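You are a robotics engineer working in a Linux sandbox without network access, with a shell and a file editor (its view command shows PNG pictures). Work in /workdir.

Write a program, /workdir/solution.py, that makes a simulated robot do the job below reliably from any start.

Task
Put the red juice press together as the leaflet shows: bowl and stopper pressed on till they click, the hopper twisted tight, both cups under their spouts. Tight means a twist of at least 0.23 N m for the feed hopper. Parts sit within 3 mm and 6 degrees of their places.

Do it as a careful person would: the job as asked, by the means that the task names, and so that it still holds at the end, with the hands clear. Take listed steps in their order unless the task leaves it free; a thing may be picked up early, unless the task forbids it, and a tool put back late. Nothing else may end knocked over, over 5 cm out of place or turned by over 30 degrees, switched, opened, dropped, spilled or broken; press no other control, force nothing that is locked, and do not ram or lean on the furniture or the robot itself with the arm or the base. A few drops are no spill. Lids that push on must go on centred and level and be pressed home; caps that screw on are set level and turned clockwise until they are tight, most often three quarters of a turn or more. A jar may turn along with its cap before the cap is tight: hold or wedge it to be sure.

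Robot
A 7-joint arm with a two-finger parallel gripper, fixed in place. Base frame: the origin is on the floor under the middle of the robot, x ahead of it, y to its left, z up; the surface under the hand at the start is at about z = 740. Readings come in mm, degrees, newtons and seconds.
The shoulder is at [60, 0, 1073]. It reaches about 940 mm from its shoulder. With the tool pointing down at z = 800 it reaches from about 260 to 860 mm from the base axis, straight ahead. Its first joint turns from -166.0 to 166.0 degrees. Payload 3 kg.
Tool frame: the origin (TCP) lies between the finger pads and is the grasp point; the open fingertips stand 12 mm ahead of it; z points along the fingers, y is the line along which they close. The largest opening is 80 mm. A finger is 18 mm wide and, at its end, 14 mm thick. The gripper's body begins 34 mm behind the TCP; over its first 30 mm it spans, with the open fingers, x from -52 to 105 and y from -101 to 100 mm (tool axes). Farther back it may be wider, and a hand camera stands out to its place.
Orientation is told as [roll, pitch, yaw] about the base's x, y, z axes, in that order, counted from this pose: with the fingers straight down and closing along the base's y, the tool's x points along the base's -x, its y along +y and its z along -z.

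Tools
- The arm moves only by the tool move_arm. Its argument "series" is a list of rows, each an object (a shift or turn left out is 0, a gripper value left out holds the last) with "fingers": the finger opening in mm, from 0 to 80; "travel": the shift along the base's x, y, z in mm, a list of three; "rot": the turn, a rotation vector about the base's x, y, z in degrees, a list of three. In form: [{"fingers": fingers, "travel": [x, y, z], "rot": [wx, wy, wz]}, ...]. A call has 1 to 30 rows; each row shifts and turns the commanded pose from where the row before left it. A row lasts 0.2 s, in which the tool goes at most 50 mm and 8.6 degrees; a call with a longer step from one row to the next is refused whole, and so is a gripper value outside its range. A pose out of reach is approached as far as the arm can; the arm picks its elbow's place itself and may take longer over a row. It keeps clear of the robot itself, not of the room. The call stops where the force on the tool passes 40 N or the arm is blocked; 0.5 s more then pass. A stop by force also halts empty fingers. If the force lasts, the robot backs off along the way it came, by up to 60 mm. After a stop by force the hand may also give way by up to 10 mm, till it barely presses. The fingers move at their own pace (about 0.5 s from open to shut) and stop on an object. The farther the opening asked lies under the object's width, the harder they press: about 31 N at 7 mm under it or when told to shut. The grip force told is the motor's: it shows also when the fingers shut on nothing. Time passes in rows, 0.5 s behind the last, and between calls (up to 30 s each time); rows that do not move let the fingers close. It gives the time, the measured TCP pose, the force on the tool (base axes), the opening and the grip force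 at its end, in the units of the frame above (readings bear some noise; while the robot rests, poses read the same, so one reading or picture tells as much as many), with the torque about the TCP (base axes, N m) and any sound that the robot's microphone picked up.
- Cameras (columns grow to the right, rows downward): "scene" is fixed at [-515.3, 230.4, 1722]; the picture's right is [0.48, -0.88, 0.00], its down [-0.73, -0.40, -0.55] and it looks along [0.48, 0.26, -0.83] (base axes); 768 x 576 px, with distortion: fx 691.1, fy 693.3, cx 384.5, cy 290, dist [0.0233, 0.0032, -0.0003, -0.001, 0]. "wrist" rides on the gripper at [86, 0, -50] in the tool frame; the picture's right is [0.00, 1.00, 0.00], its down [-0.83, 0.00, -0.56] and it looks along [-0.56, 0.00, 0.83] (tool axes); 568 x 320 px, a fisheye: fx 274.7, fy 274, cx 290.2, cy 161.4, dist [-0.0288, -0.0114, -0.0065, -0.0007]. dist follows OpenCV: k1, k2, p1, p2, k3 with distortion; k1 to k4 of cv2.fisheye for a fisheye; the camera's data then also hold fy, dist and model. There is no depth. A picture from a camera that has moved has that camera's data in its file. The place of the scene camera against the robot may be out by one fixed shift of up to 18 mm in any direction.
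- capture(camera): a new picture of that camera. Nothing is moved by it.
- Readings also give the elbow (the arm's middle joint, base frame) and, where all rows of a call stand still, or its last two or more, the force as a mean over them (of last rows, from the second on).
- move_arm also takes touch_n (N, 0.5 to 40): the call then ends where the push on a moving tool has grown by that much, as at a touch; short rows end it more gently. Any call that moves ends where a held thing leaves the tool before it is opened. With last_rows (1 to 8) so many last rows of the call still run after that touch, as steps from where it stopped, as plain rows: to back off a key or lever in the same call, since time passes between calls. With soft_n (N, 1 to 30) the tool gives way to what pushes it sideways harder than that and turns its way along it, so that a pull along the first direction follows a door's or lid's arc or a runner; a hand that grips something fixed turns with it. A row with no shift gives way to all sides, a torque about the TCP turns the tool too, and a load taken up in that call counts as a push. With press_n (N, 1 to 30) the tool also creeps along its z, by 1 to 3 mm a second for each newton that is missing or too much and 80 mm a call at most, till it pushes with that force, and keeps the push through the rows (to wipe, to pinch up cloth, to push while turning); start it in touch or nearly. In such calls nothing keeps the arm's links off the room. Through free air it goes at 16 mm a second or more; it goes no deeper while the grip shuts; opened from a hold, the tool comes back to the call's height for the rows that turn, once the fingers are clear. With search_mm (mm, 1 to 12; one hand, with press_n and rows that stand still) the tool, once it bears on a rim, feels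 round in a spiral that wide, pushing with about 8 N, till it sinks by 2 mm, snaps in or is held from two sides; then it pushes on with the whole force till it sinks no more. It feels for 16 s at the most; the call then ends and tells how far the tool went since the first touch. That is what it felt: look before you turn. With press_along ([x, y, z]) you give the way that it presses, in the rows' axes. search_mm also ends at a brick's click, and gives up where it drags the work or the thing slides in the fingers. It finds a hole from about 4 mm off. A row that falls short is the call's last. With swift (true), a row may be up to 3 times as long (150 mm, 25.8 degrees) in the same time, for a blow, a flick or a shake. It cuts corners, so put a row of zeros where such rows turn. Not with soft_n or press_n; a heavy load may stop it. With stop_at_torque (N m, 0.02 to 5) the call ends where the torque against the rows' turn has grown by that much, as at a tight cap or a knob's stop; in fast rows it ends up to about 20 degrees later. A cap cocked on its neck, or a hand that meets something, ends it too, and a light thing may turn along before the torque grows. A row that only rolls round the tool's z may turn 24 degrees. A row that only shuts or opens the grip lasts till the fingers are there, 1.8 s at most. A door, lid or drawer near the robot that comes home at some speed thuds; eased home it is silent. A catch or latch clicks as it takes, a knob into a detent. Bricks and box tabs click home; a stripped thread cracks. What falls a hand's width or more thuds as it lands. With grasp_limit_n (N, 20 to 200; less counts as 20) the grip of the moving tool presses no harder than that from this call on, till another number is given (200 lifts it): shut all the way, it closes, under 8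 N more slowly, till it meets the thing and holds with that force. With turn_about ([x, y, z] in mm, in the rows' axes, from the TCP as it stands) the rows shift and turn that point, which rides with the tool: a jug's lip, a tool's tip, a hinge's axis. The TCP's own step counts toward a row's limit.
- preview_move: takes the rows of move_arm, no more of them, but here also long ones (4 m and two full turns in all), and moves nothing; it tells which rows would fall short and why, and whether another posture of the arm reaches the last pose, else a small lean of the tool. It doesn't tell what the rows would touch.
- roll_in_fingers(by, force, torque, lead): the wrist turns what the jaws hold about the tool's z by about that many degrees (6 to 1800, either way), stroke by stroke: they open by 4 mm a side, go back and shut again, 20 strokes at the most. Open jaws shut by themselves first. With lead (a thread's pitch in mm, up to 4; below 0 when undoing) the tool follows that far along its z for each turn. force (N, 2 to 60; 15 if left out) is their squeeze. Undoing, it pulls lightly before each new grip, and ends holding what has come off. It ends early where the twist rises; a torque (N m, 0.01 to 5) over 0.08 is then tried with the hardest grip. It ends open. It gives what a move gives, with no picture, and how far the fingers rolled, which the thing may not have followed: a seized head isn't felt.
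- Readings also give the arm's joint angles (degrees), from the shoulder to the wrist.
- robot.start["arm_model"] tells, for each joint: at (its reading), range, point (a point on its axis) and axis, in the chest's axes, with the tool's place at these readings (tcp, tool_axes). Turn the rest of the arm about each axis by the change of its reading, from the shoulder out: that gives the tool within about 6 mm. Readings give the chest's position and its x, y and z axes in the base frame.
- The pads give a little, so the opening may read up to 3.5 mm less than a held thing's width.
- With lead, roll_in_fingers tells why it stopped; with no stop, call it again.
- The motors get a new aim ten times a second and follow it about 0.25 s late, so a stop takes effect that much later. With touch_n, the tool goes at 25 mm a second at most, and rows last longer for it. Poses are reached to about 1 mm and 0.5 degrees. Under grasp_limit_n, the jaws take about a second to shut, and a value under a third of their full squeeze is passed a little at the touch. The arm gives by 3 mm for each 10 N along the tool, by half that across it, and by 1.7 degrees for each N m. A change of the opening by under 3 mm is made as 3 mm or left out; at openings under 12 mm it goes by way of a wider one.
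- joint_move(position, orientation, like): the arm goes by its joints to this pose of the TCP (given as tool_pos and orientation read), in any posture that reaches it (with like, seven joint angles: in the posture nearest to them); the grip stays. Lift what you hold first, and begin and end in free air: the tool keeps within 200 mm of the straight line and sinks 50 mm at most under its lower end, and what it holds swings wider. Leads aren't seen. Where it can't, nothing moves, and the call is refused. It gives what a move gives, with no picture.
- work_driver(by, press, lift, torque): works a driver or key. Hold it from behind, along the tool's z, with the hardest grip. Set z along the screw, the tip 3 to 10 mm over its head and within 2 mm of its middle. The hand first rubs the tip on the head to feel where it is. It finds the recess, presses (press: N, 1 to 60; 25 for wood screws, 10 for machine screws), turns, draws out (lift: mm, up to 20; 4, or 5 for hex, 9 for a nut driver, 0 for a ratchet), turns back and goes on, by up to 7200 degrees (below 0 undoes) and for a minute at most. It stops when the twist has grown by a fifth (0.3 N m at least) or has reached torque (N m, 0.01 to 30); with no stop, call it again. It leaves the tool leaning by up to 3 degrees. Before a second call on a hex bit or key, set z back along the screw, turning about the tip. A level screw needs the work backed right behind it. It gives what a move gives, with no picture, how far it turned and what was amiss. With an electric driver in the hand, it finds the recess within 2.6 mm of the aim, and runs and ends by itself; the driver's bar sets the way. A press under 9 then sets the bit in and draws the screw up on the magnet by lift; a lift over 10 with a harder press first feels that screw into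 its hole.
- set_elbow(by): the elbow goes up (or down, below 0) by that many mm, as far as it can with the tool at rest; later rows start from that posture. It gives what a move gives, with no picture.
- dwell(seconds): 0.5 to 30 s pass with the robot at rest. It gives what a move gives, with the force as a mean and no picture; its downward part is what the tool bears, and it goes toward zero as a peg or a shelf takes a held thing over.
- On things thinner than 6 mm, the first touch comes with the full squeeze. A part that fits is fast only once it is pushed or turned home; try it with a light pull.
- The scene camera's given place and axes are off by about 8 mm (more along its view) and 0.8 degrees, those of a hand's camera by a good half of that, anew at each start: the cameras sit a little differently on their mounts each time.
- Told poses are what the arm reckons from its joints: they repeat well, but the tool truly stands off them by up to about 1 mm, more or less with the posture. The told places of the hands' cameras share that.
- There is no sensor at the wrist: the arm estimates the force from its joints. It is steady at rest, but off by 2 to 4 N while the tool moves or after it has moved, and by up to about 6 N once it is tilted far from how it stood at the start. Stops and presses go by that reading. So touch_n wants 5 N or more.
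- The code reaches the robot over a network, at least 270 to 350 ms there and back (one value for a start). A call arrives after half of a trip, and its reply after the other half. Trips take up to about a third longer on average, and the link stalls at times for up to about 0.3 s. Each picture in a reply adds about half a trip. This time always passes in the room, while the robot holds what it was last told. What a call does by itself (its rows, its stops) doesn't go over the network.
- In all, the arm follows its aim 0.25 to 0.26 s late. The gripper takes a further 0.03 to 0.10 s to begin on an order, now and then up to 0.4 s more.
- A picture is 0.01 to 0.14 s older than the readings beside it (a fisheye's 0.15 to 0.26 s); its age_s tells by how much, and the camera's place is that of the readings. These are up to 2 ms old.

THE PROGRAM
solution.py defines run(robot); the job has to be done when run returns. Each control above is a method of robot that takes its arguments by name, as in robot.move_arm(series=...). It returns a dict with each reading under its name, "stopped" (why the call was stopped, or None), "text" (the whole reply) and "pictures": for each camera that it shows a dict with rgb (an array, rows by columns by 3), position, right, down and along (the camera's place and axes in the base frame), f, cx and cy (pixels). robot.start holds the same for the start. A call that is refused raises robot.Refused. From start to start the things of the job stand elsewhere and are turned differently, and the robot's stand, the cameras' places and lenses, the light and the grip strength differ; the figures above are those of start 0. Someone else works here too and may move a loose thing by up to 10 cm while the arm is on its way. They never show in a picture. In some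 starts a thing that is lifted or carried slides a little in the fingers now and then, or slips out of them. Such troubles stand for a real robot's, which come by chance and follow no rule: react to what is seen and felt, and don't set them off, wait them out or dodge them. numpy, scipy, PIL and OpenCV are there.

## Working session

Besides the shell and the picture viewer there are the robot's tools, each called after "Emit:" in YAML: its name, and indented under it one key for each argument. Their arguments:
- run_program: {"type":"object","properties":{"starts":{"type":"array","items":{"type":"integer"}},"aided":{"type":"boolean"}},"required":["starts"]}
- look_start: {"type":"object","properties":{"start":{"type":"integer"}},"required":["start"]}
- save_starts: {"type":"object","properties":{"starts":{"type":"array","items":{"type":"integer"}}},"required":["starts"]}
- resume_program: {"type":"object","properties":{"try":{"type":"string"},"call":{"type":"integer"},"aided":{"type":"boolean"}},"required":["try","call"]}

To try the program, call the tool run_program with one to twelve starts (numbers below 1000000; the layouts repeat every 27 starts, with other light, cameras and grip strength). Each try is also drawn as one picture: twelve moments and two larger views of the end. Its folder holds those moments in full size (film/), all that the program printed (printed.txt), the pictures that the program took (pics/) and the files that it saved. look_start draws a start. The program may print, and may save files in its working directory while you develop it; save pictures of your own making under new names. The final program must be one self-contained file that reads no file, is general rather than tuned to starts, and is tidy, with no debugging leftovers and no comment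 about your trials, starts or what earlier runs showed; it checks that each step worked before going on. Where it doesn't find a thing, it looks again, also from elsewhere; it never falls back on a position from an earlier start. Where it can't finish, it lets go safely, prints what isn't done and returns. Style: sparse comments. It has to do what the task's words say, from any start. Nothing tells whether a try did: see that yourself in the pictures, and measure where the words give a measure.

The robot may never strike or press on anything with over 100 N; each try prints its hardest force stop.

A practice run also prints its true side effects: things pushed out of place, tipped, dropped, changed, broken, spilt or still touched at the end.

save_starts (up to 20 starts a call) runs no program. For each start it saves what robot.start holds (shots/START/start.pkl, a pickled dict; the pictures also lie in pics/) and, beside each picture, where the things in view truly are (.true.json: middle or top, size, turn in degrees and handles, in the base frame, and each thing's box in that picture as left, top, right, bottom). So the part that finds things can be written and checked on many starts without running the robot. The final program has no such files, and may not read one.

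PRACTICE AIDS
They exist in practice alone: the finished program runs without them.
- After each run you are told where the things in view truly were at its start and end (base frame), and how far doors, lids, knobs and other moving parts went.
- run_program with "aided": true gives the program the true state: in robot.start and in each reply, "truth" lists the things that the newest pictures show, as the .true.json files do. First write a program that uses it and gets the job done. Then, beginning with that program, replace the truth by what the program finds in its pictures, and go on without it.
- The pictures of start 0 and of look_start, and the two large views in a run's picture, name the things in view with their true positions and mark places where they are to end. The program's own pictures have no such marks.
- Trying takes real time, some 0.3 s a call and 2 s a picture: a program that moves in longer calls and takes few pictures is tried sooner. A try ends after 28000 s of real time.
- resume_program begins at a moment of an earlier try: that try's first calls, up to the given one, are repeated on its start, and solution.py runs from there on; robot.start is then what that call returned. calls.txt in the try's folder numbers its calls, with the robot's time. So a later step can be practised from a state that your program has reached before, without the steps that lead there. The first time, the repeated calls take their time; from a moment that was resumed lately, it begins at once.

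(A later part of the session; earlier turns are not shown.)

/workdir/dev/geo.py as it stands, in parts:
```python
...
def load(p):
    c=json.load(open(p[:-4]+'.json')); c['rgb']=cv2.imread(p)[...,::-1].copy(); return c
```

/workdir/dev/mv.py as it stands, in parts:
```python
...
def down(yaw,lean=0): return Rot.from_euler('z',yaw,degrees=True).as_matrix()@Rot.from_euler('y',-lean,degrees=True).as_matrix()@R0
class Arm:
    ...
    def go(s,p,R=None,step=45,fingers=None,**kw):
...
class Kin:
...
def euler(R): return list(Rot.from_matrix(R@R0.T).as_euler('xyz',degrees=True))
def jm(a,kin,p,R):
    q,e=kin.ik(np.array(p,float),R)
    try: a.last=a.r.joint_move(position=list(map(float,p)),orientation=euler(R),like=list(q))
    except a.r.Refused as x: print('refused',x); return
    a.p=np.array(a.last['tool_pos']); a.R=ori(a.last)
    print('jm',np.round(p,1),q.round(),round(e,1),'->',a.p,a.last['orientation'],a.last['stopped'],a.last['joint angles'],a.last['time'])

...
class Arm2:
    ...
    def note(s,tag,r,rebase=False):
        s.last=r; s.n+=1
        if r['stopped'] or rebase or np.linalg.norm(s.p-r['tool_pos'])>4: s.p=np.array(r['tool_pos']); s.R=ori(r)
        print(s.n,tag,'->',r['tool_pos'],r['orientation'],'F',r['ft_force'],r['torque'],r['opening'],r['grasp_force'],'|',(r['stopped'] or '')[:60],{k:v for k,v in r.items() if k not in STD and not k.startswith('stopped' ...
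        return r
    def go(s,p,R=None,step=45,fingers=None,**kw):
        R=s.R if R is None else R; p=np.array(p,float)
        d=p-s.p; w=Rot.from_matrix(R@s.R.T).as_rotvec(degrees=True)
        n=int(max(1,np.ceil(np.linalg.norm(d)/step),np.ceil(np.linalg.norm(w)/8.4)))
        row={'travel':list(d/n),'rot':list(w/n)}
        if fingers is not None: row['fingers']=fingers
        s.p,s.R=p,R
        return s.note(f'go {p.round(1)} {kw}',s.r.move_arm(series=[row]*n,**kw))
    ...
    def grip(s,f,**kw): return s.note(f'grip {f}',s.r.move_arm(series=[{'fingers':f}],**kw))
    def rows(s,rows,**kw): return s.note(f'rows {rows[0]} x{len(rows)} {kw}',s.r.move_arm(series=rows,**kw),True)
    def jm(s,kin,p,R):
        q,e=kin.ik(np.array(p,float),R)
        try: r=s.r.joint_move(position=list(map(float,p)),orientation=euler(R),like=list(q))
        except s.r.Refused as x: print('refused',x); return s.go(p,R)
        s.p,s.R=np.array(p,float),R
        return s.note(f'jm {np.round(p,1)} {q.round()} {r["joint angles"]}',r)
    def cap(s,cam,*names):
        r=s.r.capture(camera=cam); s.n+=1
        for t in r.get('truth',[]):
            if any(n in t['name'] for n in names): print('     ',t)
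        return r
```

```bash
cd /workdir; cat > solution.py <<'E'
import sys,time,os
sys.path.insert(0,'/workdir/dev')
from mv import *
np.set_printoptions(suppress=True,precision=2)
def run(robot):
    a=Arm2(robot); kin=Kin(robot.start)
    c=robot.start['pictures']['scene']; o=np.array(c['position']); A=np.array([c['right'],c['down'],c['along']])
    print(o,A)
    u,_,v=np.linalg.svd(A); A=u@v
    for sy,f in ((1,30),(0,30)):
        z=A[1]; y=A[2] if sy else A[0]; x=np.cross(y,z); R=np.c_[x,y,z]
        p=o+A[2]*480+A[1]*90
        for sg in (1,-1):
            try:
                Rr=R@np.diag([sg,sg,1]); r=robot.joint_move(position=list(p),orientation=euler(Rr)); a.p,a.R=p,Rr; a.note('jm',r); print(r['joint angles'])
                a.grip(f); a.cap('scene'); break
            except robot.Refused as e: print(e)
    a.jm(kin,[560,330,1050],down(-150))
    a.cap('wrist','board','cup','motor')
E
python3 - <<'E'
import json
for f in ('scene','wrist'):
    for t in json.load(open(f'/workdir/shots/13/pics/000_{f}.true.json'))['things']: print(f,t['name'],t['centre'],t['size'],t['yaw'])
E
```

```text
scene juicer motor [453.0, 539.0, 804.0] [224.0, 200.0, 129.0] -48.0
scene juice cup [182.0, 551.0, 784.0] [58.0, 58.0, 72.0] 142.0
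scene pulp cup [434.0, 262.0, 784.0] [58.0, 58.0, 72.0] -171.0
scene wiper cage [96.0, 756.0, 782.0] [102.0, 102.0, 68.0] -107.0
scene strainer basket [585.0, 219.0, 785.0] [91.0, 91.0, 74.0] 95.0
scene auger [555.0, 343.0, 784.0] [60.0, 60.0, 72.0] -45.0
scene pusher [638.0, 403.0, 788.0] [59.0, 59.0, 80.0] -109.0
scene juicing bowl [313.0, 799.0, 789.0] [137.0, 135.0, 82.0] -126.0
scene feed hopper [802.0, 314.0, 783.0] [121.0, 121.0, 74.0] -103.0
scene spout stopper [371.0, 698.0, 759.0] [19.0, 19.0, 22.0] -147.0
scene white draining board [622.0, 304.0, 744.0] [280.0, 340.0, 8.0] -45.0
wrist juicer motor [453.0, 539.0, 804.0] [224.0, 200.0, 129.0] -48.0
wrist juice cup [182.0, 551.0, 784.0] [58.0, 58.0, 72.0] 142.0
wrist pulp cup [434.0, 262.0, 784.0] [58.0, 58.0, 72.0] -171.0
wrist wiper cage [96.0, 756.0, 782.0] [102.0, 102.0, 68.0] -107.0
wrist strainer basket [585.0, 219.0, 785.0] [91.0, 91.0, 74.0] 95.0
wrist auger [555.0, 343.0, 784.0] [60.0, 60.0, 72.0] -45.0
wrist pusher [638.0, 403.0, 788.0] [59.0, 59.0, 80.0] -109.0
wrist juicing bowl [313.0, 799.0, 789.0] [137.0, 135.0, 82.0] -126.0
wrist feed hopper [802.0, 314.0, 783.0] [121.0, 121.0, 74.0] -103.0
wrist spout stopper [371.0, 698.0, 759.0] [19.0, 19.0, 22.0] -147.0
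wrist white draining board [622.0, 304.0, 744.0] [280.0, 340.0, 8.0] -45.0
```

Emit:
run_program:
  starts: [13]
  aided: true

```text
start 13: the program ran to its end; ended at 16 s after 8 calls; force stops 0; side effects: none; picture: runs/010_start13/film.png
truly, at the start (base frame, mm): juicer motor middle [453.0, 539.0, 804.0], turned -48.0 degrees; juice cup middle [182.0, 551.0, 784.0], turned 142.0 degrees; pulp cup middle [434.0, 262.0, 784.0], turned -171.0 degrees; wiper cage middle [96.0, 756.0, 782.0], turned -107.0 degrees; strainer basket middle [585.0, 219.0, 785.0], turned 95.0 degrees; auger middle [555.0, 343.0, 784.0], turned -45.0 degrees; pusher middle [638.0, 403.0, 788.0], turned -109.0 degrees; juicing bowl middle [313.0, 799.0, 789.0], turned -126.0 degrees; feed hopper middle [802.0, 314.0, 783.0], turned -103.0 degrees; spout stopper middle [371.0, 698.0, 759.0], turned -147.0 degrees; white draining board middle [622.0, 304.0, 744.0], turned -45.0 degrees
truly, at the end (base frame, mm): juicer motor middle [453.0, 539.0, 804.0], turned -48.0 degrees; juice cup middle [182.0, 551.0, 784.0], turned 142.0 degrees; pulp cup middle [434.0, 262.0, 784.0], turned -171.0 degrees; wiper cage middle [96.0, 756.0, 782.0], turned -107.0 degrees; strainer basket middle [585.0, 219.0, 785.0], turned 95.0 degrees; auger middle [555.0, 343.0, 784.0], turned -45.0 degrees; pusher middle [638.0, 403.0, 788.0], turned -109.0 degrees; juicing bowl middle [313.0, 799.0, 789.0], turned -126.0 degrees; feed hopper middle [802.0, 314.0, 783.0], turned -103.0 degrees; spout stopper middle [371.0, 698.0, 759.0], turned -147.0 degrees; white draining board middle [622.0, 304.0, 744.0], turned -45.0 degrees
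[-331.8  553.3 1563.9] [[-0.09 -1.    0.  ]
 [-0.72  0.07 -0.69]
 [ 0.69 -0.06 -0.72]]
1 jm -> [-65.3, 528.2, 1155.9] [-46.2, -0.2, -95.1] F [-0.2, 1.7, 0.7] [-0.24, 0.21, 0.19] 80.0 0.0 |  {}
[122.5, -7.5, -30.9, 120.7, 46.4, 67.6, -192.5]
2 grip 30 -> [-65.1, 528.2, 1155.9] [-46.2, -0.2, -95.2] F [-0.1, 1.6, 0.7] [-0.24, 0.2, 0.18] 30.4 0.1 |  {}
4 jm -> [-65.0, 528.2, 1155.6] [0.0, -46.1, 174.8] F [-1.7, 0.4, 0.9] [-0.05, 0.1, 0.05] 30.4 0.0 |  {}
[85.2, -6.4, 4.6, 120.4, 50.3, 70.3, -104.8]
5 grip 30 -> [-65.0, 528.3, 1155.7] [-0.1, -46.1, 174.9] F [-1.7, 0.5, 0.8] [-0.05, 0.1, 0.04] 30.4 0.0 |  {}
7 jm [ 560  330 1050] [  33.   10.   -0.  109.   -0.   61. -177.] [34.0, 9.7, -0.7, 109.2, 0.4, 61.1, -176.7] -> [560.1, 329.0, 1050.2] [-0.2, 0.0, -150.2] F [0.2, 0.2, -0.7] [-0.11, -0.01, 0.2] 30.4 0.1 |  {}
      {'name': 'juicer motor', 'centre': [453.0, 539.0, 804.0], 'size': [224.0, 200.0, 129.0], 'yaw': -48.0, 'tilt': 0, 'foot_top_z': [740.0, 869.0]}
      {'name': 'juice cup', 'centre': [182.0, 551.0, 784.0], 'size': [58.0, 58.0, 72.0], 'yaw': 142.0, 'tilt': 0, 'foot_top_z': [748.0, 820.0]}
      {'name': 'pulp cup', 'centre': [434.0, 262.0, 784.0], 'size': [58.0, 58.0, 72.0], 'yaw': -171.0, 'tilt': 0, 'foot_top_z': [748.0, 820.0]}
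      {'name': 'white draining board', 'centre': [622.0, 304.0, 744.0], 'size': [280.0, 340.0, 8.0], 'yaw': -45.0, 'tilt': 0, 'foot_top_z': [740.0, 748.0]}
```

```bash
cd /workdir; ls runs/010_start13/pics; python3 - <<'E'
import cv2,numpy as np,glob
fs=sorted(glob.glob('runs/010_start13/pics/*scene.png'))
ims=[cv2.resize(cv2.imread(f)[20:520,150:620],None,fx=2,fy=2,interpolation=cv2.INTER_CUBIC) for f in fs[-2:]]
cv2.imwrite('dev/a.png',np.hstack(ims))
E
```

```text
000_scene.json
000_scene.png
000_wrist.json
000_wrist.png
004_scene.json
004_scene.png
007_scene.json
007_scene.png
009_wrist.json
009_wrist.png
```

View /workdir/dev/a.png

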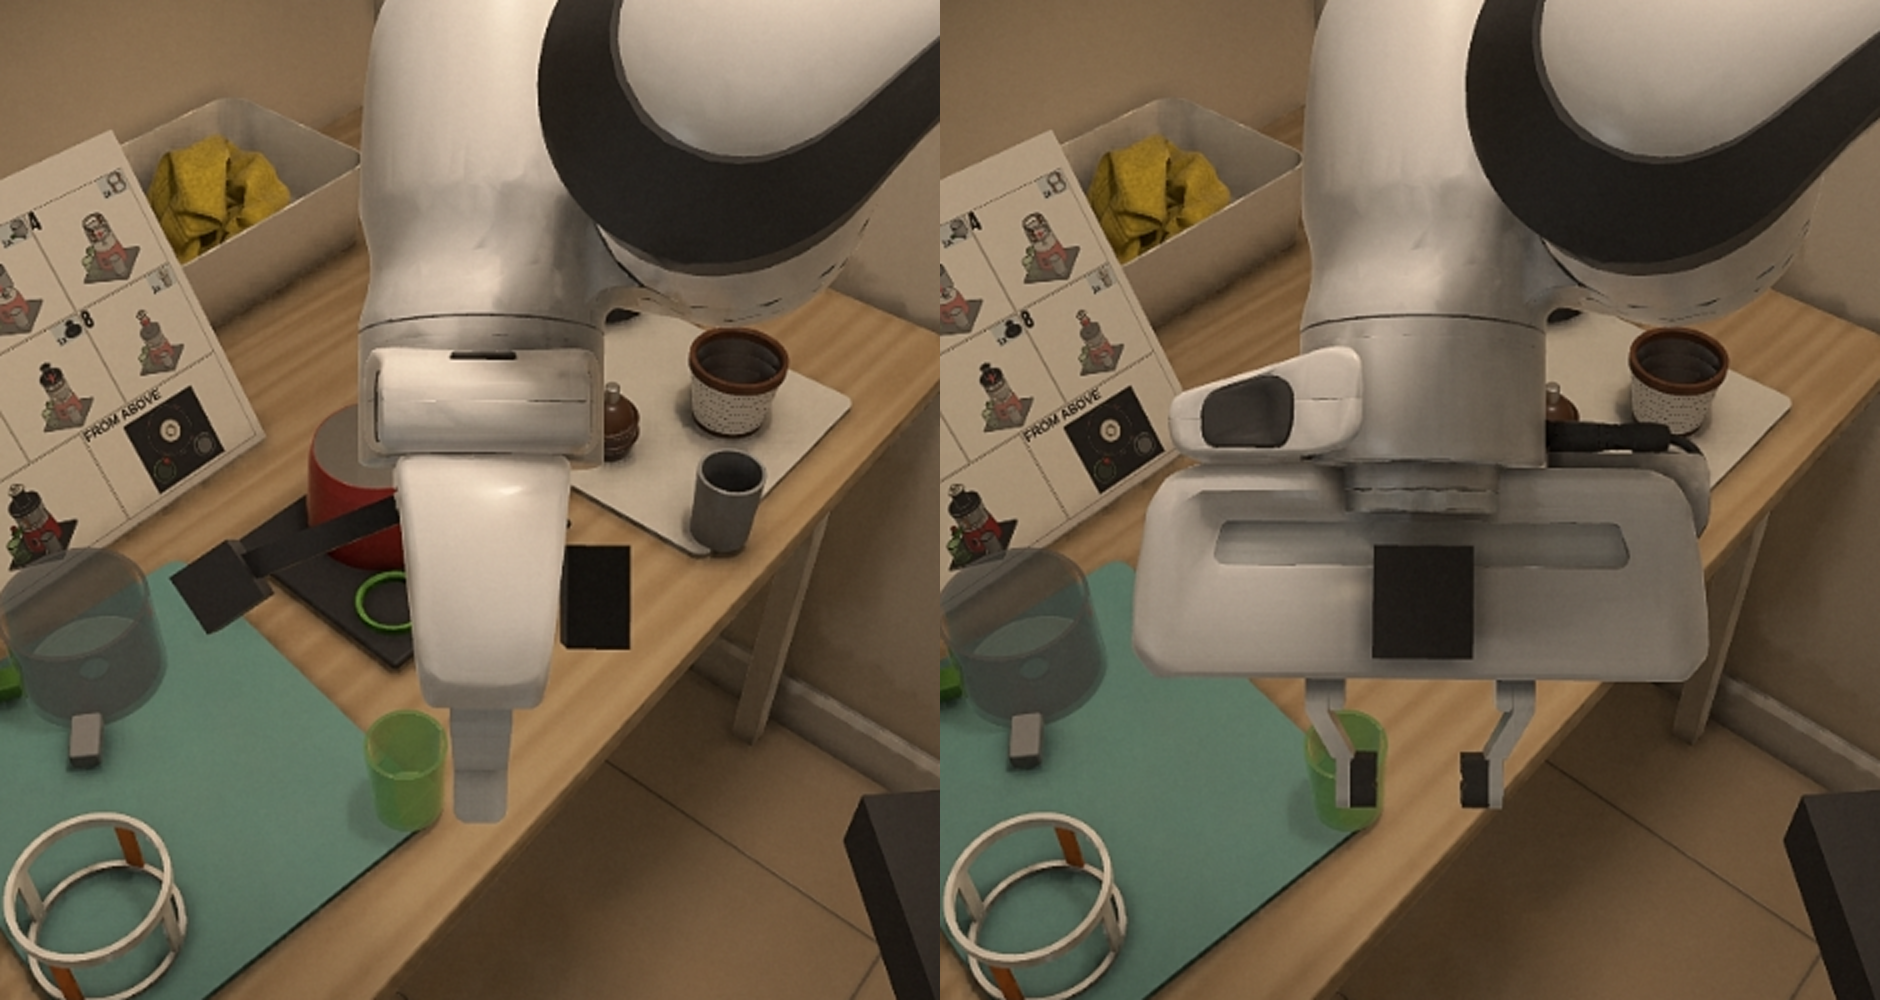

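```bash
cd /workdir; cat > solution.py <<'E'
import sys,time,os
sys.path.insert(0,'/workdir/dev')
from mv import *
np.set_printoptions(suppress=True,precision=2)
def rz(a): return Rot.from_euler('z',a,degrees=True).as_matrix()
def run(robot):
    a=Arm2(robot); kin=Kin(robot.start)
    T={t['name']:t for t in robot.start['truth']}
    def C(n): return np.array(T[n]['centre'])
    my=T['juicer motor']['yaw']; ax=(C('juicer motor')+rz(my)@[0,27,0])[:2]
    def az(p): return np.degrees(np.arctan2(p[1],p[0]-60))
    def over(p,z,yaw,f=None):
        if z>a.p[2]: a.z(z)
        R=down(yaw) if np.isscalar(yaw) else yaw
        w=Rot.from_matrix(R@a.R.T).magnitude()
        if w>1.5:
            a.jm(kin,[*p[:2],a.p[2]],R)
            if f is not None: a.grip(f)
        else: a.go([*p[:2],a.p[2]],R,fingers=f)
        if z<a.p[2]: a.z(z)
    for n,sx in (('juice cup',-68),('pulp cup',68)):
        p=C(n); over(p,900,az(p),80); a.z(813); a.grip(0); a.z(880); a.cap('wrist',n)
        q=ax+(rz(my)@[sx,-82,0])[:2]; over(q,900,az(q-ax+[60,0])); a.z(835); a.cap('wrist',n); a.z(800,step=3,touch_n=6); a.cap('wrist',n); a.grip(70); a.z(900); a.cap('wrist',n)
    n='juicing bowl'; by=T[n]['yaw']; p=C(n)+rz(by)@[0,11,0]; y=az(p)
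    over(p,900,y,55); a.z(824); a.grip(80); a.z(990); a.cap('wrist',n)
    over(ax,990,y+my-by); a.cap('wrist',n); a.z(935,step=10,touch_n=6); a.z(900,step=2,touch_n=6); a.rows([{'travel':[0,0,0]}]*5,press_n=25); a.cap('wrist',n); a.grip(55); a.z(1000); a.cap('wrist',n)
    n='wiper cage'; p=C(n); y=az(p)
    over(p,880,y,50); a.z(811); a.grip(75); a.z(1010); a.cap('wrist',n)
    over(ax,1010,az(ax)); a.cap('wrist',n); a.z(925,step=10,touch_n=6); a.z(890,step=2,touch_n=6); a.cap('wrist',n); a.grip(50); a.z(1000); a.cap('wrist',n)
    n='strainer basket'; p=C(n); y=az(p)
    over(p,900,y,35); a.z(818); a.grip(60); a.z(1010); a.cap('wrist',n)
    over(ax,1010,az(ax)); a.cap('wrist',n); a.z(925,step=10,touch_n=6); a.z(900,step=2,touch_n=6); a.cap('wrist',n); a.rows([{'travel':[0,0,0]}]*5,press_n=15); a.grip(35); a.z(1000); a.cap('wrist',n)
    n='auger'; p=C(n); y=az(p)
    over(p,900,y,35); a.z(817); a.grip(0); a.z(1000); a.cap('wrist',n)
    over(ax,1000,az(ax)); a.cap('wrist',n); a.z(950,step=10,touch_n=6); a.z(900,step=2,touch_n=6); a.cap('wrist',n)
    for i in range(3):
        a.rows([{'rot':[0,0,-4]}]*6,press_n=8,stop_at_torque=0.3); a.cap('wrist',n)
    a.grip(30); a.z(1000); a.cap('wrist',n)
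    n='feed hopper'; p=C(n); y=az(p)
    over(p,900,y,80); a.z(802); a.grip(0); a.z(1000); a.cap('wrist',n)
    over(ax,1000,az(ax)+90); a.cap('wrist',n); a.z(955,step=2,touch_n=6); a.cap('wrist',n)
    for i in range(7):
        r=a.rows([{'rot':[0,0,-4]}]*6,press_n=8,stop_at_torque=0.4); a.cap('wrist',n,'bowl')
        if r['stopped']: break
    a.grip(75); a.z(1060); a.cap('wrist',n)
    n='pusher'; p=C(n); y=az(p)
    over(p,900,y,50); a.z(824); a.grip(0); a.z(1090); a.cap('wrist',n)
    over(ax,1090,az(ax)); a.cap('wrist',n); a.z(1020,step=10,touch_n=6); a.z(980,step=2,touch_n=6); a.cap('wrist',n); a.grip(45); a.z(1080); a.cap('wrist',n)
    n='spout stopper'; p=C(n); sd=my-130
    R=down(az(p)+180,22); print(R)
    over(p,900,R,35); a.cap('wrist',n); g=np.array([p[0],p[1],T[n]['foot_top_z'][0]+16]); a.go(g-R[:,2]*4+[0,0,30]); a.go(g-R[:,2]*4); a.grip(0); a.z(1080); a.cap('wrist',n)
    s=np.array([*(ax+(rz(sd)@[79,0,0])[:2]),863-7+16]); R=down(sd+180,22)
    t=s-R[:,2]*4; out=rz(sd)@[1,0,0]
    over(t+out*50,900,R); a.go(t+[0,0,14]); a.cap('wrist',n); a.go(t-[0,0,5],step=1.5,touch_n=6); a.cap('wrist',n); a.cap('scene')
    for f in (10,20,30):
        a.rows([{'travel':[0,0,0]}]*5,press_n=f,press_along=[0,0,-1]); a.cap('wrist',n)
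    a.grip(30); a.go(a.p+out*40+[0,0,40]); a.cap('wrist',n,'cup','hopper','pusher'); a.cap('scene')
E
python3 - <<'E'
import sys; sys.path.insert(0,'/workdir/dev')
from mv import *
print(down(0,22).round(2)); print(down(0,0).round(2))
E
```

```text
[[-0.93  0.    0.37]
 [ 0.    1.    0.  ]
 [-0.37  0.   -0.93]]
[[-1.  0.  0.]
 [ 0.  1.  0.]
 [ 0.  0. -1.]]
```

```bash
cd /workdir; sed -i 's/R=down(az(p)+180,22); print(R)/R=down(az(p),22)/' solution.py
```

```text
(no output)
```

Emit:
run_program:
  starts: [26]
  aided: true

```text
start 26: the program ran to its end; ended at 254 s after 153 calls; force stops 0; side effects: none; picture: runs/011_start26/film.png
truly, at the start (base frame, mm): juicer motor middle [382.0, 461.0, 804.0], turned 37.0 degrees; juice cup middle [105.0, 568.0, 784.0], turned -151.0 degrees; pulp cup middle [434.0, 219.0, 784.0], turned 62.0 degrees; wiper cage middle [14.0, 709.0, 782.0], turned 6.0 degrees; strainer basket middle [635.0, 202.0, 785.0], turned -138.0 degrees; auger middle [524.0, 281.0, 784.0], turned 37.0 degrees; pusher middle [610.0, 386.0, 788.0], turned 128.0 degrees; juicing bowl middle [300.0, 709.0, 789.0], turned 34.0 degrees; feed hopper middle [742.0, 320.0, 785.0], turned 90.0 degrees; spout stopper middle [93.0, 795.0, 759.0], turned 105.0 degrees
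truly, at the end (base frame, mm): juicer motor middle [382.0, 461.0, 804.0], turned 37.0 degrees; juice cup middle [359.0, 374.0, 794.0], turned 31.0 degrees; pulp cup middle [469.0, 458.0, 788.0], turned 19.0 degrees; pusher middle [365.0, 483.0, 968.0], turned 151.0 degrees; juicing bowl middle [372.0, 473.0, 879.0], turned 37.0 degrees; feed hopper middle [365.0, 483.0, 949.0], turned 115.0 degrees; spout stopper middle [362.0, 403.0, 869.0], turned 105.0 degrees; white draining board middle [580.0, 264.0, 744.0], turned -45.0 degrees; teal draining board middle [150.0, 674.0, 744.0], turned -47.0 degrees
] F [0.1, -0.2, -1.5] [0.26, 0.03, -0.11] 17.5 36.2 |  {}
      {'name': 'spout stopper', 'centre': [362.0, 404.0, 881.0], 'size': [19.0, 19.0, 22.0], 'yaw': 105.0, 'tilt': 0, 'foot_top_z': [870.0, 892.0]}
141 go [361.5 402.2 870.7] {'touch_n': 6} -> [362.1, 401.7, 882.1] [0.0, -21.9, 87.3] F [-1.7, -0.7, -1.1] [0.15, -0.12, -0.07] 17.7 35.6 | stopped in row 7: the force on the tool changed by as much a {}
      {'name': 'spout stopper', 'centre': [362.0, 404.0, 873.0], 'size': [19.0, 19.0, 22.0], 'yaw': 105.0, 'tilt': 0, 'foot_top_z': [862.0, 884.0]}
144 rows {'travel': [0, 0, 0]} x5 {'press_n': 10, 'press_along': [0, 0, -1]} -> [362.9, 401.2, 878.3] [0.0, -21.8, 87.4] F [-3.4, -7.2, 2.3] [0.26, -0.08, -0.01] 17.7 35.5 |  {}
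      {'name': 'spout stopper', 'centre': [362.0, 403.0, 870.0], 'size': [19.0, 19.0, 22.0], 'yaw': 105.0, 'tilt': 0, 'foot_top_z': [859.0, 881.0]}
146 rows {'travel': [0, 0, 0]} x5 {'press_n': 20, 'press_along': [0, 0, -1]} -> [362.9, 401.2, 877.8] [0.0, -22.1, 87.3] F [-5.1, -8.9, 19.5] [0.25, 0.03, -0.01] 17.9 36.0 |  {}
      {'name': 'spout stopper', 'centre': [362.0, 403.0, 869.0], 'size': [19.0, 19.0, 22.0], 'yaw': 105.0, 'tilt': 0, 'foot_top_z': [858.0, 880.0]}
148 rows {'travel': [0, 0, 0]} x5 {'press_n': 30, 'press_along': [0, 0, -1]} -> [362.9, 401.2, 877.6] [-0.1, -22.2, 87.4] F [-6.9, -9.9, 29.1] [0.26, 0.12, 0.0] 17.9 36.1 |  {}
      {'name': 'spout stopper', 'centre': [362.0, 403.0, 869.0], 'size': [19.0, 19.0, 22.0], 'yaw': 105.0, 'tilt': 0, 'foot_top_z': [858.0, 880.0]}
150 grip 30 -> [362.7, 401.0, 878.5] [-0.1, -22.2, 87.4] F [-0.9, -1.1, -2.9] [0.29, 0.0, -0.04] 29.6 0.1 |  {}
151 go [360.8 361.3 917.6] {} -> [359.8, 362.0, 905.0] [0.0, -21.8, 87.3] F [0.2, -1.4, -1.5] [0.37, 0.04, -0.06] 29.6 0.3 |  {}
      {'name': 'juice cup', 'centre': [359.0, 374.0, 794.0], 'size': [58.0, 58.0, 72.0], 'yaw': 31.0, 'tilt': 19, 'foot_top_z': [748.0, 840.0]}
      {'name': 'pulp cup', 'centre': [469.0, 458.0, 788.0], 'size': [58.0, 58.0, 72.0], 'yaw': 19.0, 'tilt': 0, 'foot_top_z': [752.0, 824.0]}
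      {'name': 'pusher', 'centre': [365.0, 483.0, 968.0], 'size': [59.0, 59.0, 80.0], 'yaw': 151.0, 'tilt': 0, 'foot_top_z': [928.0, 1008.0]}
      {'name': 'feed hopper', 'centre': [365.0, 483.0, 949.0], 'size': [121.0, 121.0, 74.0], 'yaw': 115.0, 'tilt': 0, 'foot_top_z': [912.0, 986.0]}
      {'name': 'spout stopper', 'centre': [362.0, 403.0, 869.0], 'size': [19.0, 19.0, 22.0], 'yaw': 105.0, 'tilt': 0, 'foot_top_z': [858.0, 880.0]}
```

```bash
cd /workdir; sed -e "s/'name': //; s/'size': \[[^]]*\], //; s/'centre': //; s/'foot_top_z'/z/; s/stopped in row/S/; s/the force on the tool changed by as much//" runs/011_start26/printed.txt | grep -v "^[0-9]* go .*{} ->" | cut -c1-215
```

```text
4 grip 0 -> [105.6, 568.6, 814.7] [-0.2, -0.1, 85.4] F [1.4, -2.5, 2.5] [0.25, 0.16, 0.01] 58.7 34.8 |  {}
      {'juice cup', [109.0, 579.0, 851.0], 'yaw': -148.0, 'tilt': 7, z: [810.0, 891.0]}
8 jm [360.8 376.2 900. ] [  42.    5.    9.  141.   -2.   34. -207.] [-0.2, 8.4, 50.5, 140.7, -11.5, 34.5, -207.6] -> [361.1, 376.0, 900.4] [0.0, 0.0, -92.8] F [0.5, -0.8, -3.8] [0.12, 0.2, -0.11] 56.8 35.1 |  {}
      {'juice cup', [356.0, 364.0, 806.0], 'yaw': 34.0, 'tilt': 7, z: [765.0, 846.0]}
11 go [360.8 376.2 800. ] {'touch_n': 6} -> [360.9, 377.0, 826.6] [0.0, 0.0, -92.8] F [2.3, 0.8, -1.2] [-0.13, 0.41, -0.06] 56.6 34.7 | S 5:  a {}
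      {'juice cup', [357.0, 364.0, 798.0], 'yaw': 33.0, 'tilt': 7, z: [758.0, 837.0]}
13 grip 70 -> [360.3, 375.9, 826.9] [0.0, 0.0, -92.8] F [1.9, 0.4, -1.2] [-0.11, 0.44, -0.01] 69.7 0.1 |  {}
      {'juice cup', [359.0, 374.0, 794.0], 'yaw': 31.0, 'tilt': 19, z: [748.0, 840.0]}
16 jm [434. 219. 900.] [ 30.  -1.  -0. 150.   0.  32.  -0.] [8.7, -1.7, 21.8, 150.1, 1.0, 31.4, -0.9] -> [434.1, 218.5, 900.0] [-0.1, -0.1, 30.5] F [0.0, 0.9, -3.8] [-0.19, 0.15, -0.02] 69.7 0.0 |  {}
17 grip 80 -> [434.1, 218.5, 900.0] [-0.1, -0.1, 30.5] F [0.0, 0.9, -3.8] [-0.19, 0.15, -0.02] 79.6 0.2 |  {}
19 grip 0 -> [433.6, 218.4, 812.7] [0.0, -0.2, 30.5] F [0.8, 2.7, -1.8] [-0.26, 0.05, 0.04] 56.4 36.2 |  {}
      {'pulp cup', [434.0, 220.0, 851.0], 'yaw': 62.0, 'tilt': 0, z: [815.0, 887.0]}
      {'pulp cup', [470.0, 457.0, 806.0], 'yaw': 18.0, 'tilt': 1, z: [770.0, 843.0]}
26 go [469.4 458.  800. ] {'touch_n': 6} -> [469.2, 458.3, 816.6] [0.0, 0.1, -13.3] F [-0.9, -0.2, 0.1] [0.09, -0.06, -0.04] 56.4 35.7 | S 8:  a {}
      {'pulp cup', [470.0, 458.0, 788.0], 'yaw': 19.0, 'tilt': 0, z: [752.0, 824.0]}
28 grip 70 -> [469.2, 458.4, 816.6] [0.0, 0.1, -13.3] F [-1.0, -0.2, -0.3] [0.1, -0.07, -0.04] 70.5 0.1 |  {}
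      {'pulp cup', [469.0, 458.0, 788.0], 'yaw': 19.0, 'tilt': 0, z: [752.0, 824.0]}
33 grip 80 -> [294.9, 717.4, 825.2] [0.1, 0.0, 71.8] F [-1.6, 2.1, 0.1] [-0.41, -0.11, -0.21] 75.8 0.0 |  {}
      {'juicing bowl', [300.0, 708.0, 953.0], 'yaw': 34.0, 'tilt': 0, z: [912.0, 995.0]}
      {'juicing bowl', [374.0, 473.0, 953.0], 'yaw': 38.0, 'tilt': 0, z: [911.0, 994.0]}
38 go [365.8 482.6 935. ] {'touch_n': 6} -> [366.2, 481.5, 934.3] [-0.1, -0.3, 74.8] F [0.0, -0.2, -4.3] [0.07, 0.08, 0.14] 75.8 0.1 |  {}
39 go [365.8 482.6 900. ] {'touch_n': 6} -> [366.3, 481.9, 916.9] [0.0, -0.1, 74.8] F [0.2, -1.6, -0.7] [0.25, 0.21, 0.03] 75.8 0.0 | S 11:   {}
40 rows {'travel': [0, 0, 0]} x5 {'press_n': 25} -> [366.1, 482.0, 915.5] [-0.1, -0.4, 74.8] F [-6.1, -9.5, 25.4] [0.06, 0.29, 0.01] 75.8 0.1 |  {'heard': 'snap'}
      {'juicing bowl', [373.0, 474.0, 879.0], 'yaw': 38.0, 'tilt': 0, z: [838.0, 920.0]}
42 grip 55 -> [366.5, 481.7, 904.4] [-0.1, -0.1, 74.8] F [0.6, 0.1, -0.9] [0.02, 0.07, 0.1] 54.7 0.2 |  {}
      {'juicing bowl', [373.0, 474.0, 879.0], 'yaw': 38.0, 'tilt': 0, z: [838.0, 920.0]}
48 grip 75 -> [13.8, 708.5, 811.3] [0.0, 0.2, 93.6] F [0.2, 1.8, -0.7] [-0.06, -0.04, 0.11] 65.9 0.1 |  {}
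      {'wiper cage', [14.0, 709.0, 981.0], 'yaw': 6.0, 'tilt': 0, z: [946.0, 1015.0]}
      {'wiper cage', [367.0, 483.0, 981.0], 'yaw': -30.0, 'tilt': 0, z: [947.0, 1015.0]}
53 go [365.8 482.6 925. ] {'touch_n': 6} -> [366.2, 482.6, 925.6] [-0.1, 0.0, 58.0] F [0.7, 1.0, -3.8] [-0.11, 0.11, 0.21] 65.9 0.1 |  {}
54 go [365.8 482.6 890. ] {'touch_n': 6} -> [366.2, 482.8, 910.1] [-0.1, 0.0, 58.0] F [0.8, -2.2, -1.9] [0.17, 0.03, 0.0] 65.9 0.0 | S 11:   {}
      {'wiper cage', [366.0, 484.0, 881.0], 'yaw': -30.0, 'tilt': 0, z: [847.0, 915.0]}
56 grip 50 -> [366.3, 482.8, 910.1] [-0.1, 0.0, 57.8] F [1.2, -1.1, -2.6] [0.09, 0.01, 0.04] 49.8 0.1 |  {}
      {'wiper cage', [366.0, 484.0, 877.0], 'yaw': -30.0, 'tilt': 0, z: [843.0, 911.0]}
62 grip 60 -> [635.2, 202.0, 817.3] [0.2, 0.0, 19.2] F [-0.6, -0.5, -1.5] [0.12, -0.02, 0.01] 51.1 0.0 |  {}
      {'strainer basket', [636.0, 202.0, 977.0], 'yaw': -138.0, 'tilt': 0, z: [940.0, 1015.0]}
      {'strainer basket', [366.0, 483.0, 977.0], 'yaw': -100.0, 'tilt': 0, z: [940.0, 1015.0]}
67 go [365.8 482.6 925. ] {'touch_n': 6} -> [366.5, 482.9, 925.0] [0.1, 0.2, 57.1] F [1.4, 1.4, -2.6] [-0.06, 0.26, 0.09] 51.1 0.0 |  {}
68 go [365.8 482.6 900. ] {'touch_n': 6} -> [366.6, 482.5, 912.6] [0.2, 0.2, 57.1] F [2.3, -1.0, -2.6] [0.08, 0.39, 0.07] 51.1 0.0 | S 9:  a {}
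      {'strainer basket', [366.0, 483.0, 881.0], 'yaw': -100.0, 'tilt': 0, z: [843.0, 918.0]}
70 rows {'travel': [0, 0, 0]} x5 {'press_n': 15} -> [366.9, 482.8, 912.5] [0.4, 0.0, 57.2] F [-0.8, -7.2, 14.9] [0.12, 0.52, 0.13] 51.1 0.0 |  {}
71 grip 35 -> [366.9, 483.1, 904.5] [0.1, 0.0, 57.2] F [0.2, -0.8, -1.1] [0.13, -0.01, 0.0] 35.0 0.1 |  {}
      {'strainer basket', [367.0, 483.0, 880.0], 'yaw': -100.0, 'tilt': 0, z: [843.0, 917.0]}
77 grip 0 -> [523.5, 280.6, 817.9] [0.1, -0.1, 31.6] F [0.8, 0.0, 0.0] [0.14, 0.13, -0.03] 13.5 35.9 |  {}
      {'auger', [524.0, 281.0, 967.0], 'yaw': 37.0, 'tilt': 0, z: [931.0, 1003.0]}
      {'auger', [365.0, 483.0, 967.0], 'yaw': 64.0, 'tilt': 0, z: [931.0, 1003.0]}
82 go [365.8 482.6 950. ] {'touch_n': 6} -> [365.8, 482.4, 950.6] [0.1, 0.1, 57.8] F [-0.3, 1.8, -4.0] [-0.07, 0.02, 0.14] 13.5 36.1 |  {}
83 go [365.8 482.6 900. ] {'touch_n': 6} -> [365.9, 482.1, 935.7] [0.1, 0.0, 57.8] F [0.1, 0.4, -1.3] [-0.02, 0.02, 0.02] 13.5 36.1 | S 10:   {}
      {'auger', [366.0, 483.0, 902.0], 'yaw': 64.0, 'tilt': 0, z: [866.0, 938.0]}
85 rows {'rot': [0, 0, -4]} x6 {'press_n': 8, 'stop_at_torque': 0.3} -> [365.0, 481.8, 924.6] [0.2, 0.0, 33.9] F [2.1, 1.7, -5.7] [0.01, -0.01, 0.01] 13.5 36.5 |  {}
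      {'auger', [365.0, 482.0, 891.0], 'yaw': 41.0, 'tilt': 1, z: [855.0, 928.0]}
87 rows {'rot': [0, 0, -4]} x6 {'press_n': 8, 'stop_at_torque': 0.3} -> [365.8, 482.8, 920.6] [0.2, -0.3, 10.1] F [1.2, 1.2, 5.1] [-0.14, 0.12, 0.19] 13.5 35.8 |  {}
      {'auger', [366.0, 483.0, 887.0], 'yaw': 22.0, 'tilt': 0, z: [851.0, 923.0]}
89 rows {'rot': [0, 0, -4]} x6 {'press_n': 8, 'stop_at_torque': 0.3} -> [366.0, 482.9, 920.0] [0.2, -0.1, -14.1] F [0.3, -0.4, 5.9] [0.04, -0.03, 0.19] 13.5 36.2 |  {}
      {'auger', [366.0, 483.0, 887.0], 'yaw': 20.0, 'tilt': 0, z: [851.0, 923.0]}
91 grip 30 -> [366.0, 482.9, 919.9] [0.2, -0.1, -14.1] F [-0.9, -0.7, -2.4] [0.16, -0.14, 0.02] 30.6 0.1 |  {}
      {'auger', [366.0, 483.0, 887.0], 'yaw': 20.0, 'tilt': 0, z: [851.0, 923.0]}
97 grip 0 -> [742.0, 319.9, 801.9] [-0.2, 0.1, 25.0] F [1.3, -0.4, -1.4] [0.15, 0.32, -0.07] 48.8 35.6 |  {}
      {'feed hopper', [742.0, 321.0, 977.0], 'yaw': 80.0, 'tilt': 0, z: [940.0, 1014.0]}
100 jm [ 365.8  482.6 1000. ] [ 58.   8.   0. 119.   0.  53. -90.] [56.6, 8.6, 1.0, 118.5, -0.2, 53.1, -89.8] -> [366.2, 483.0, 999.8] [0.3, 0.0, 147.5] F [1.7, 0.2, -2.2] [0.12, 0.1, -0.01] 48.1 35.4 |  {}
      {'feed hopper', [366.0, 483.0, 976.0], 'yaw': -157.0, 'tilt': 0, z: [939.0, 1014.0]}
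102 go [365.8 482.6 955. ] {'touch_n': 6} -> [365.8, 482.9, 975.4] [0.2, 0.0, 147.5] F [1.2, 0.9, -2.3] [0.15, 0.12, 0.15] 48.1 35.9 | S 14:   {}
      {'feed hopper', [365.0, 483.0, 952.0], 'yaw': -157.0, 'tilt': 0, z: [915.0, 989.0]}
104 rows {'rot': [0, 0, -4]} x6 {'press_n': 8, 'stop_at_torque': 0.4} -> [366.0, 482.7, 974.5] [0.2, 0.0, 123.8] F [1.1, -3.4, 7.8] [-0.06, 0.33, 0.03] 48.1 35.3 |  {}
      {'juicing bowl', [373.0, 473.0, 879.0], 'yaw': 38.0, 'tilt': 0, z: [838.0, 920.0]}
      {'feed hopper', [365.0, 483.0, 951.0], 'yaw': 179.0, 'tilt': 0, z: [914.0, 988.0]}
106 rows {'rot': [0, 0, -4]} x6 {'press_n': 8, 'stop_at_torque': 0.4} -> [365.9, 482.7, 973.7] [0.2, 0.0, 99.8] F [-2.2, -1.7, 6.0] [-0.14, -0.03, 0.12] 48.1 35.2 |  {}
      {'juicing bowl', [373.0, 473.0, 879.0], 'yaw': 38.0, 'tilt': 0, z: [838.0, 920.0]}
      {'feed hopper', [365.0, 483.0, 950.0], 'yaw': 155.0, 'tilt': 0, z: [913.0, 987.0]}
108 rows {'rot': [0, 0, -4]} x6 {'press_n': 8, 'stop_at_torque': 0.4} -> [366.2, 482.7, 972.9] [0.2, 0.0, 75.9] F [-1.1, -2.9, 8.3] [0.0, 0.15, 0.15] 48.1 35.4 |  {}
      {'juicing bowl', [373.0, 473.0, 879.0], 'yaw': 38.0, 'tilt': 0, z: [838.0, 920.0]}
      {'feed hopper', [365.0, 483.0, 949.0], 'yaw': 131.0, 'tilt': 0, z: [912.0, 986.0]}
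110 rows {'rot': [0, 0, -4]} x6 {'press_n': 8, 'stop_at_torque': 0.4} -> [365.9, 482.8, 972.0] [0.0, -0.3, 56.2] F [-1.1, -2.4, -1.3] [0.15, 0.04, 0.01] 48.3 35.8 | S 6: the torque grew by the amount asked; the c {}
      {'juicing bowl', [372.0, 473.0, 879.0], 'yaw': 37.0, 'tilt': 0, z: [838.0, 920.0]}
      {'feed hopper', [365.0, 483.0, 949.0], 'yaw': 115.0, 'tilt': 0, z: [912.0, 986.0]}
112 grip 75 -> [365.9, 482.9, 972.1] [0.0, -0.3, 56.2] F [0.2, -1.0, -0.9] [0.08, 0.11, 0.1] 75.2 0.2 |  {}
      {'feed hopper', [365.0, 483.0, 949.0], 'yaw': 115.0, 'tilt': 0, z: [912.0, 986.0]}
118 grip 0 -> [610.2, 386.5, 824.4] [-0.1, 0.2, 35.1] F [-0.1, 0.2, -2.0] [0.14, 0.09, 0.04] 26.8 35.7 |  {}
      {'pusher', [610.0, 386.0, 1054.0], 'yaw': 128.0, 'tilt': 0, z: [1014.0, 1094.0]}
      {'pusher', [365.0, 483.0, 1053.0], 'yaw': 150.0, 'tilt': 0, z: [1013.0, 1094.0]}
123 go [ 365.8  482.6 1020. ] {'touch_n': 6} -> [365.7, 483.6, 1020.0] [0.0, 0.1, 57.4] F [0.0, 0.5, -2.1] [0.03, 0.08, 0.05] 26.8 35.9 |  {}
124 go [365.8 482.6 980. ] {'touch_n': 6} -> [365.9, 483.1, 1004.0] [0.0, 0.1, 57.4] F [-0.8, -0.5, -0.6] [0.14, -0.09, -0.02] 26.8 35.9 | S 11:   {}
      {'pusher', [365.0, 483.0, 968.0], 'yaw': 151.0, 'tilt': 0, z: [928.0, 1008.0]}
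126 grip 45 -> [365.9, 483.1, 1004.0] [0.0, 0.1, 57.4] F [-1.0, -0.2, -1.1] [0.13, -0.11, -0.03] 44.8 0.0 |  {}
      {'pusher', [365.0, 483.0, 968.0], 'yaw': 151.0, 'tilt': 0, z: [928.0, 1008.0]}
      {'spout stopper', [93.0, 795.0, 759.0], 'yaw': 105.0, 'tilt': 0, z: [748.0, 770.0]}
134 grip 0 -> [93.4, 793.5, 767.7] [-0.1, -21.9, 87.8] F [2.0, -1.2, -2.2] [0.28, 0.15, -0.06] 16.9 35.9 |  {}
      {'spout stopper', [93.0, 796.0, 1071.0], 'yaw': 105.0, 'tilt': 0, z: [1060.0, 1082.0]}
      {'spout stopper', [362.0, 404.0, 881.0], 'yaw': 105.0, 'tilt': 0, z: [870.0, 892.0]}
141 go [361.5 402.2 870.7] {'touch_n': 6} -> [362.1, 401.7, 882.1] [0.0, -21.9, 87.3] F [-1.7, -0.7, -1.1] [0.15, -0.12, -0.07] 17.7 35.6 | S 7:  a {}
      {'spout stopper', [362.0, 404.0, 873.0], 'yaw': 105.0, 'tilt': 0, z: [862.0, 884.0]}
144 rows {'travel': [0, 0, 0]} x5 {'press_n': 10, 'press_along': [0, 0, -1]} -> [362.9, 401.2, 878.3] [0.0, -21.8, 87.4] F [-3.4, -7.2, 2.3] [0.26, -0.08, -0.01] 17.7 35.5 |  {}
      {'spout stopper', [362.0, 403.0, 870.0], 'yaw': 105.0, 'tilt': 0, z: [859.0, 881.0]}
146 rows {'travel': [0, 0, 0]} x5 {'press_n': 20, 'press_along': [0, 0, -1]} -> [362.9, 401.2, 877.8] [0.0, -22.1, 87.3] F [-5.1, -8.9, 19.5] [0.25, 0.03, -0.01] 17.9 36.0 |  {}
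      {'spout stopper', [362.0, 403.0, 869.0], 'yaw': 105.0, 'tilt': 0, z: [858.0, 880.0]}
148 rows {'travel': [0, 0, 0]} x5 {'press_n': 30, 'press_along': [0, 0, -1]} -> [362.9, 401.2, 877.6] [-0.1, -22.2, 87.4] F [-6.9, -9.9, 29.1] [0.26, 0.12, 0.0] 17.9 36.1 |  {}
      {'spout stopper', [362.0, 403.0, 869.0], 'yaw': 105.0, 'tilt': 0, z: [858.0, 880.0]}
150 grip 30 -> [362.7, 401.0, 878.5] [-0.1, -22.2, 87.4] F [-0.9, -1.1, -2.9] [0.29, 0.0, -0.04] 29.6 0.1 |  {}
      {'juice cup', [359.0, 374.0, 794.0], 'yaw': 31.0, 'tilt': 19, z: [748.0, 840.0]}
      {'pulp cup', [469.0, 458.0, 788.0], 'yaw': 19.0, 'tilt': 0, z: [752.0, 824.0]}
      {'pusher', [365.0, 483.0, 968.0], 'yaw': 151.0, 'tilt': 0, z: [928.0, 1008.0]}
      {'feed hopper', [365.0, 483.0, 949.0], 'yaw': 115.0, 'tilt': 0, z: [912.0, 986.0]}
      {'spout stopper', [362.0, 403.0, 869.0], 'yaw': 105.0, 'tilt': 0, z: [858.0, 880.0]}
```

View /workdir/runs/011_start26/film.png

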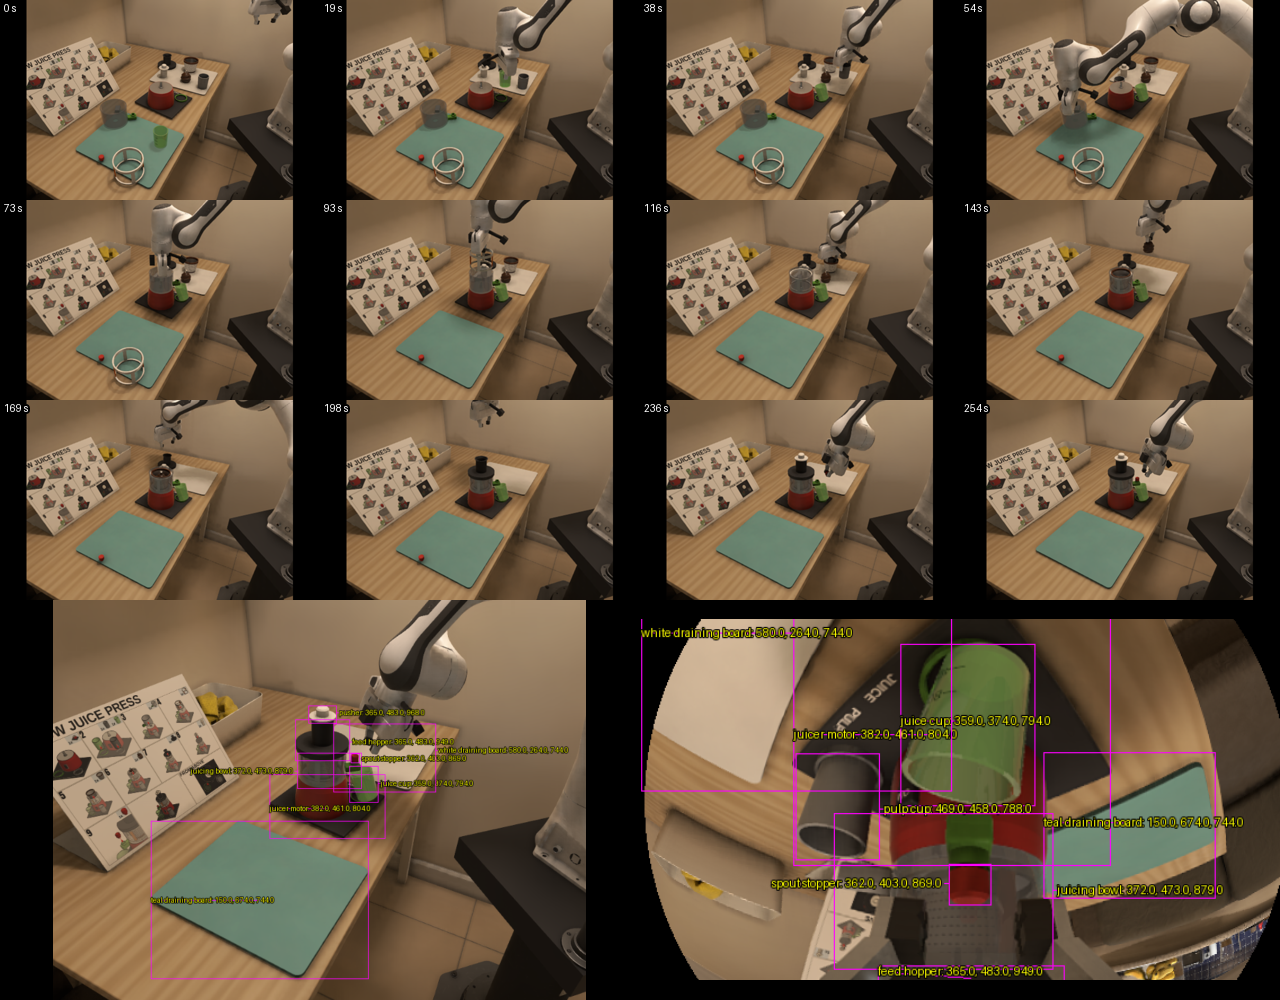

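```bash
cd /workdir; ls runs/011_start26/pics | grep png | tail -12 | tr '\n' ' '; grep -n -i "heard\|click\|snap" runs/011_start26/calls.txt | head; tail -22 runs/011_start26/calls.txt | cut -c1-170; python3 - <<'E'
import cv2,numpy as np,glob
fs=sorted(glob.glob('runs/011_start26/pics/*wrist.png'))[-6:]
print(fs)
ims=[cv2.resize(cv2.imread(f)[150:310,210:370][::-1,::-1],None,fx=4,fy=4,interpolation=cv2.INTER_CUBIC) for f in fs]
cv2.imwrite('dev/a.png',np.clip(np.vstack([np.hstack(ims[:3]),np.hstack(ims[3:])])*1.5,0,255).astype(np.uint8))
E
```

```text
153_wrist.png 156_wrist.png 160_wrist.png 165_wrist.png 170_wrist.png 172_wrist.png 173_scene.png 175_wrist.png 177_wrist.png 179_wrist.png 182_wrist.png 183_scene.png 132 226.3 s move_arm
133 227.5 s move_arm
134 228.8 s move_arm
135 231.0 s move_arm
136 231.4 s capture
137 234.8 s move_arm
138 236.4 s move_arm
139 237.7 s move_arm
140 238.1 s capture
141 240.6 s move_arm
142 241.0 s capture
143 241.5 s capture
144 243.5 s move_arm
145 243.9 s capture
146 246.0 s move_arm
147 246.4 s capture
148 248.5 s move_arm
149 248.8 s capture
150 251.2 s move_arm
151 252.4 s move_arm
152 252.8 s capture
153 253.4 s capture
['runs/011_start26/pics/170_wrist.png', 'runs/011_start26/pics/172_wrist.png', 'runs/011_start26/pics/175_wrist.png', 'runs/011_start26/pics/177_wrist.png', 'runs/011_start26/pics/179_wrist.png', 'runs/011_start26/pics/182_wrist.png']
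```

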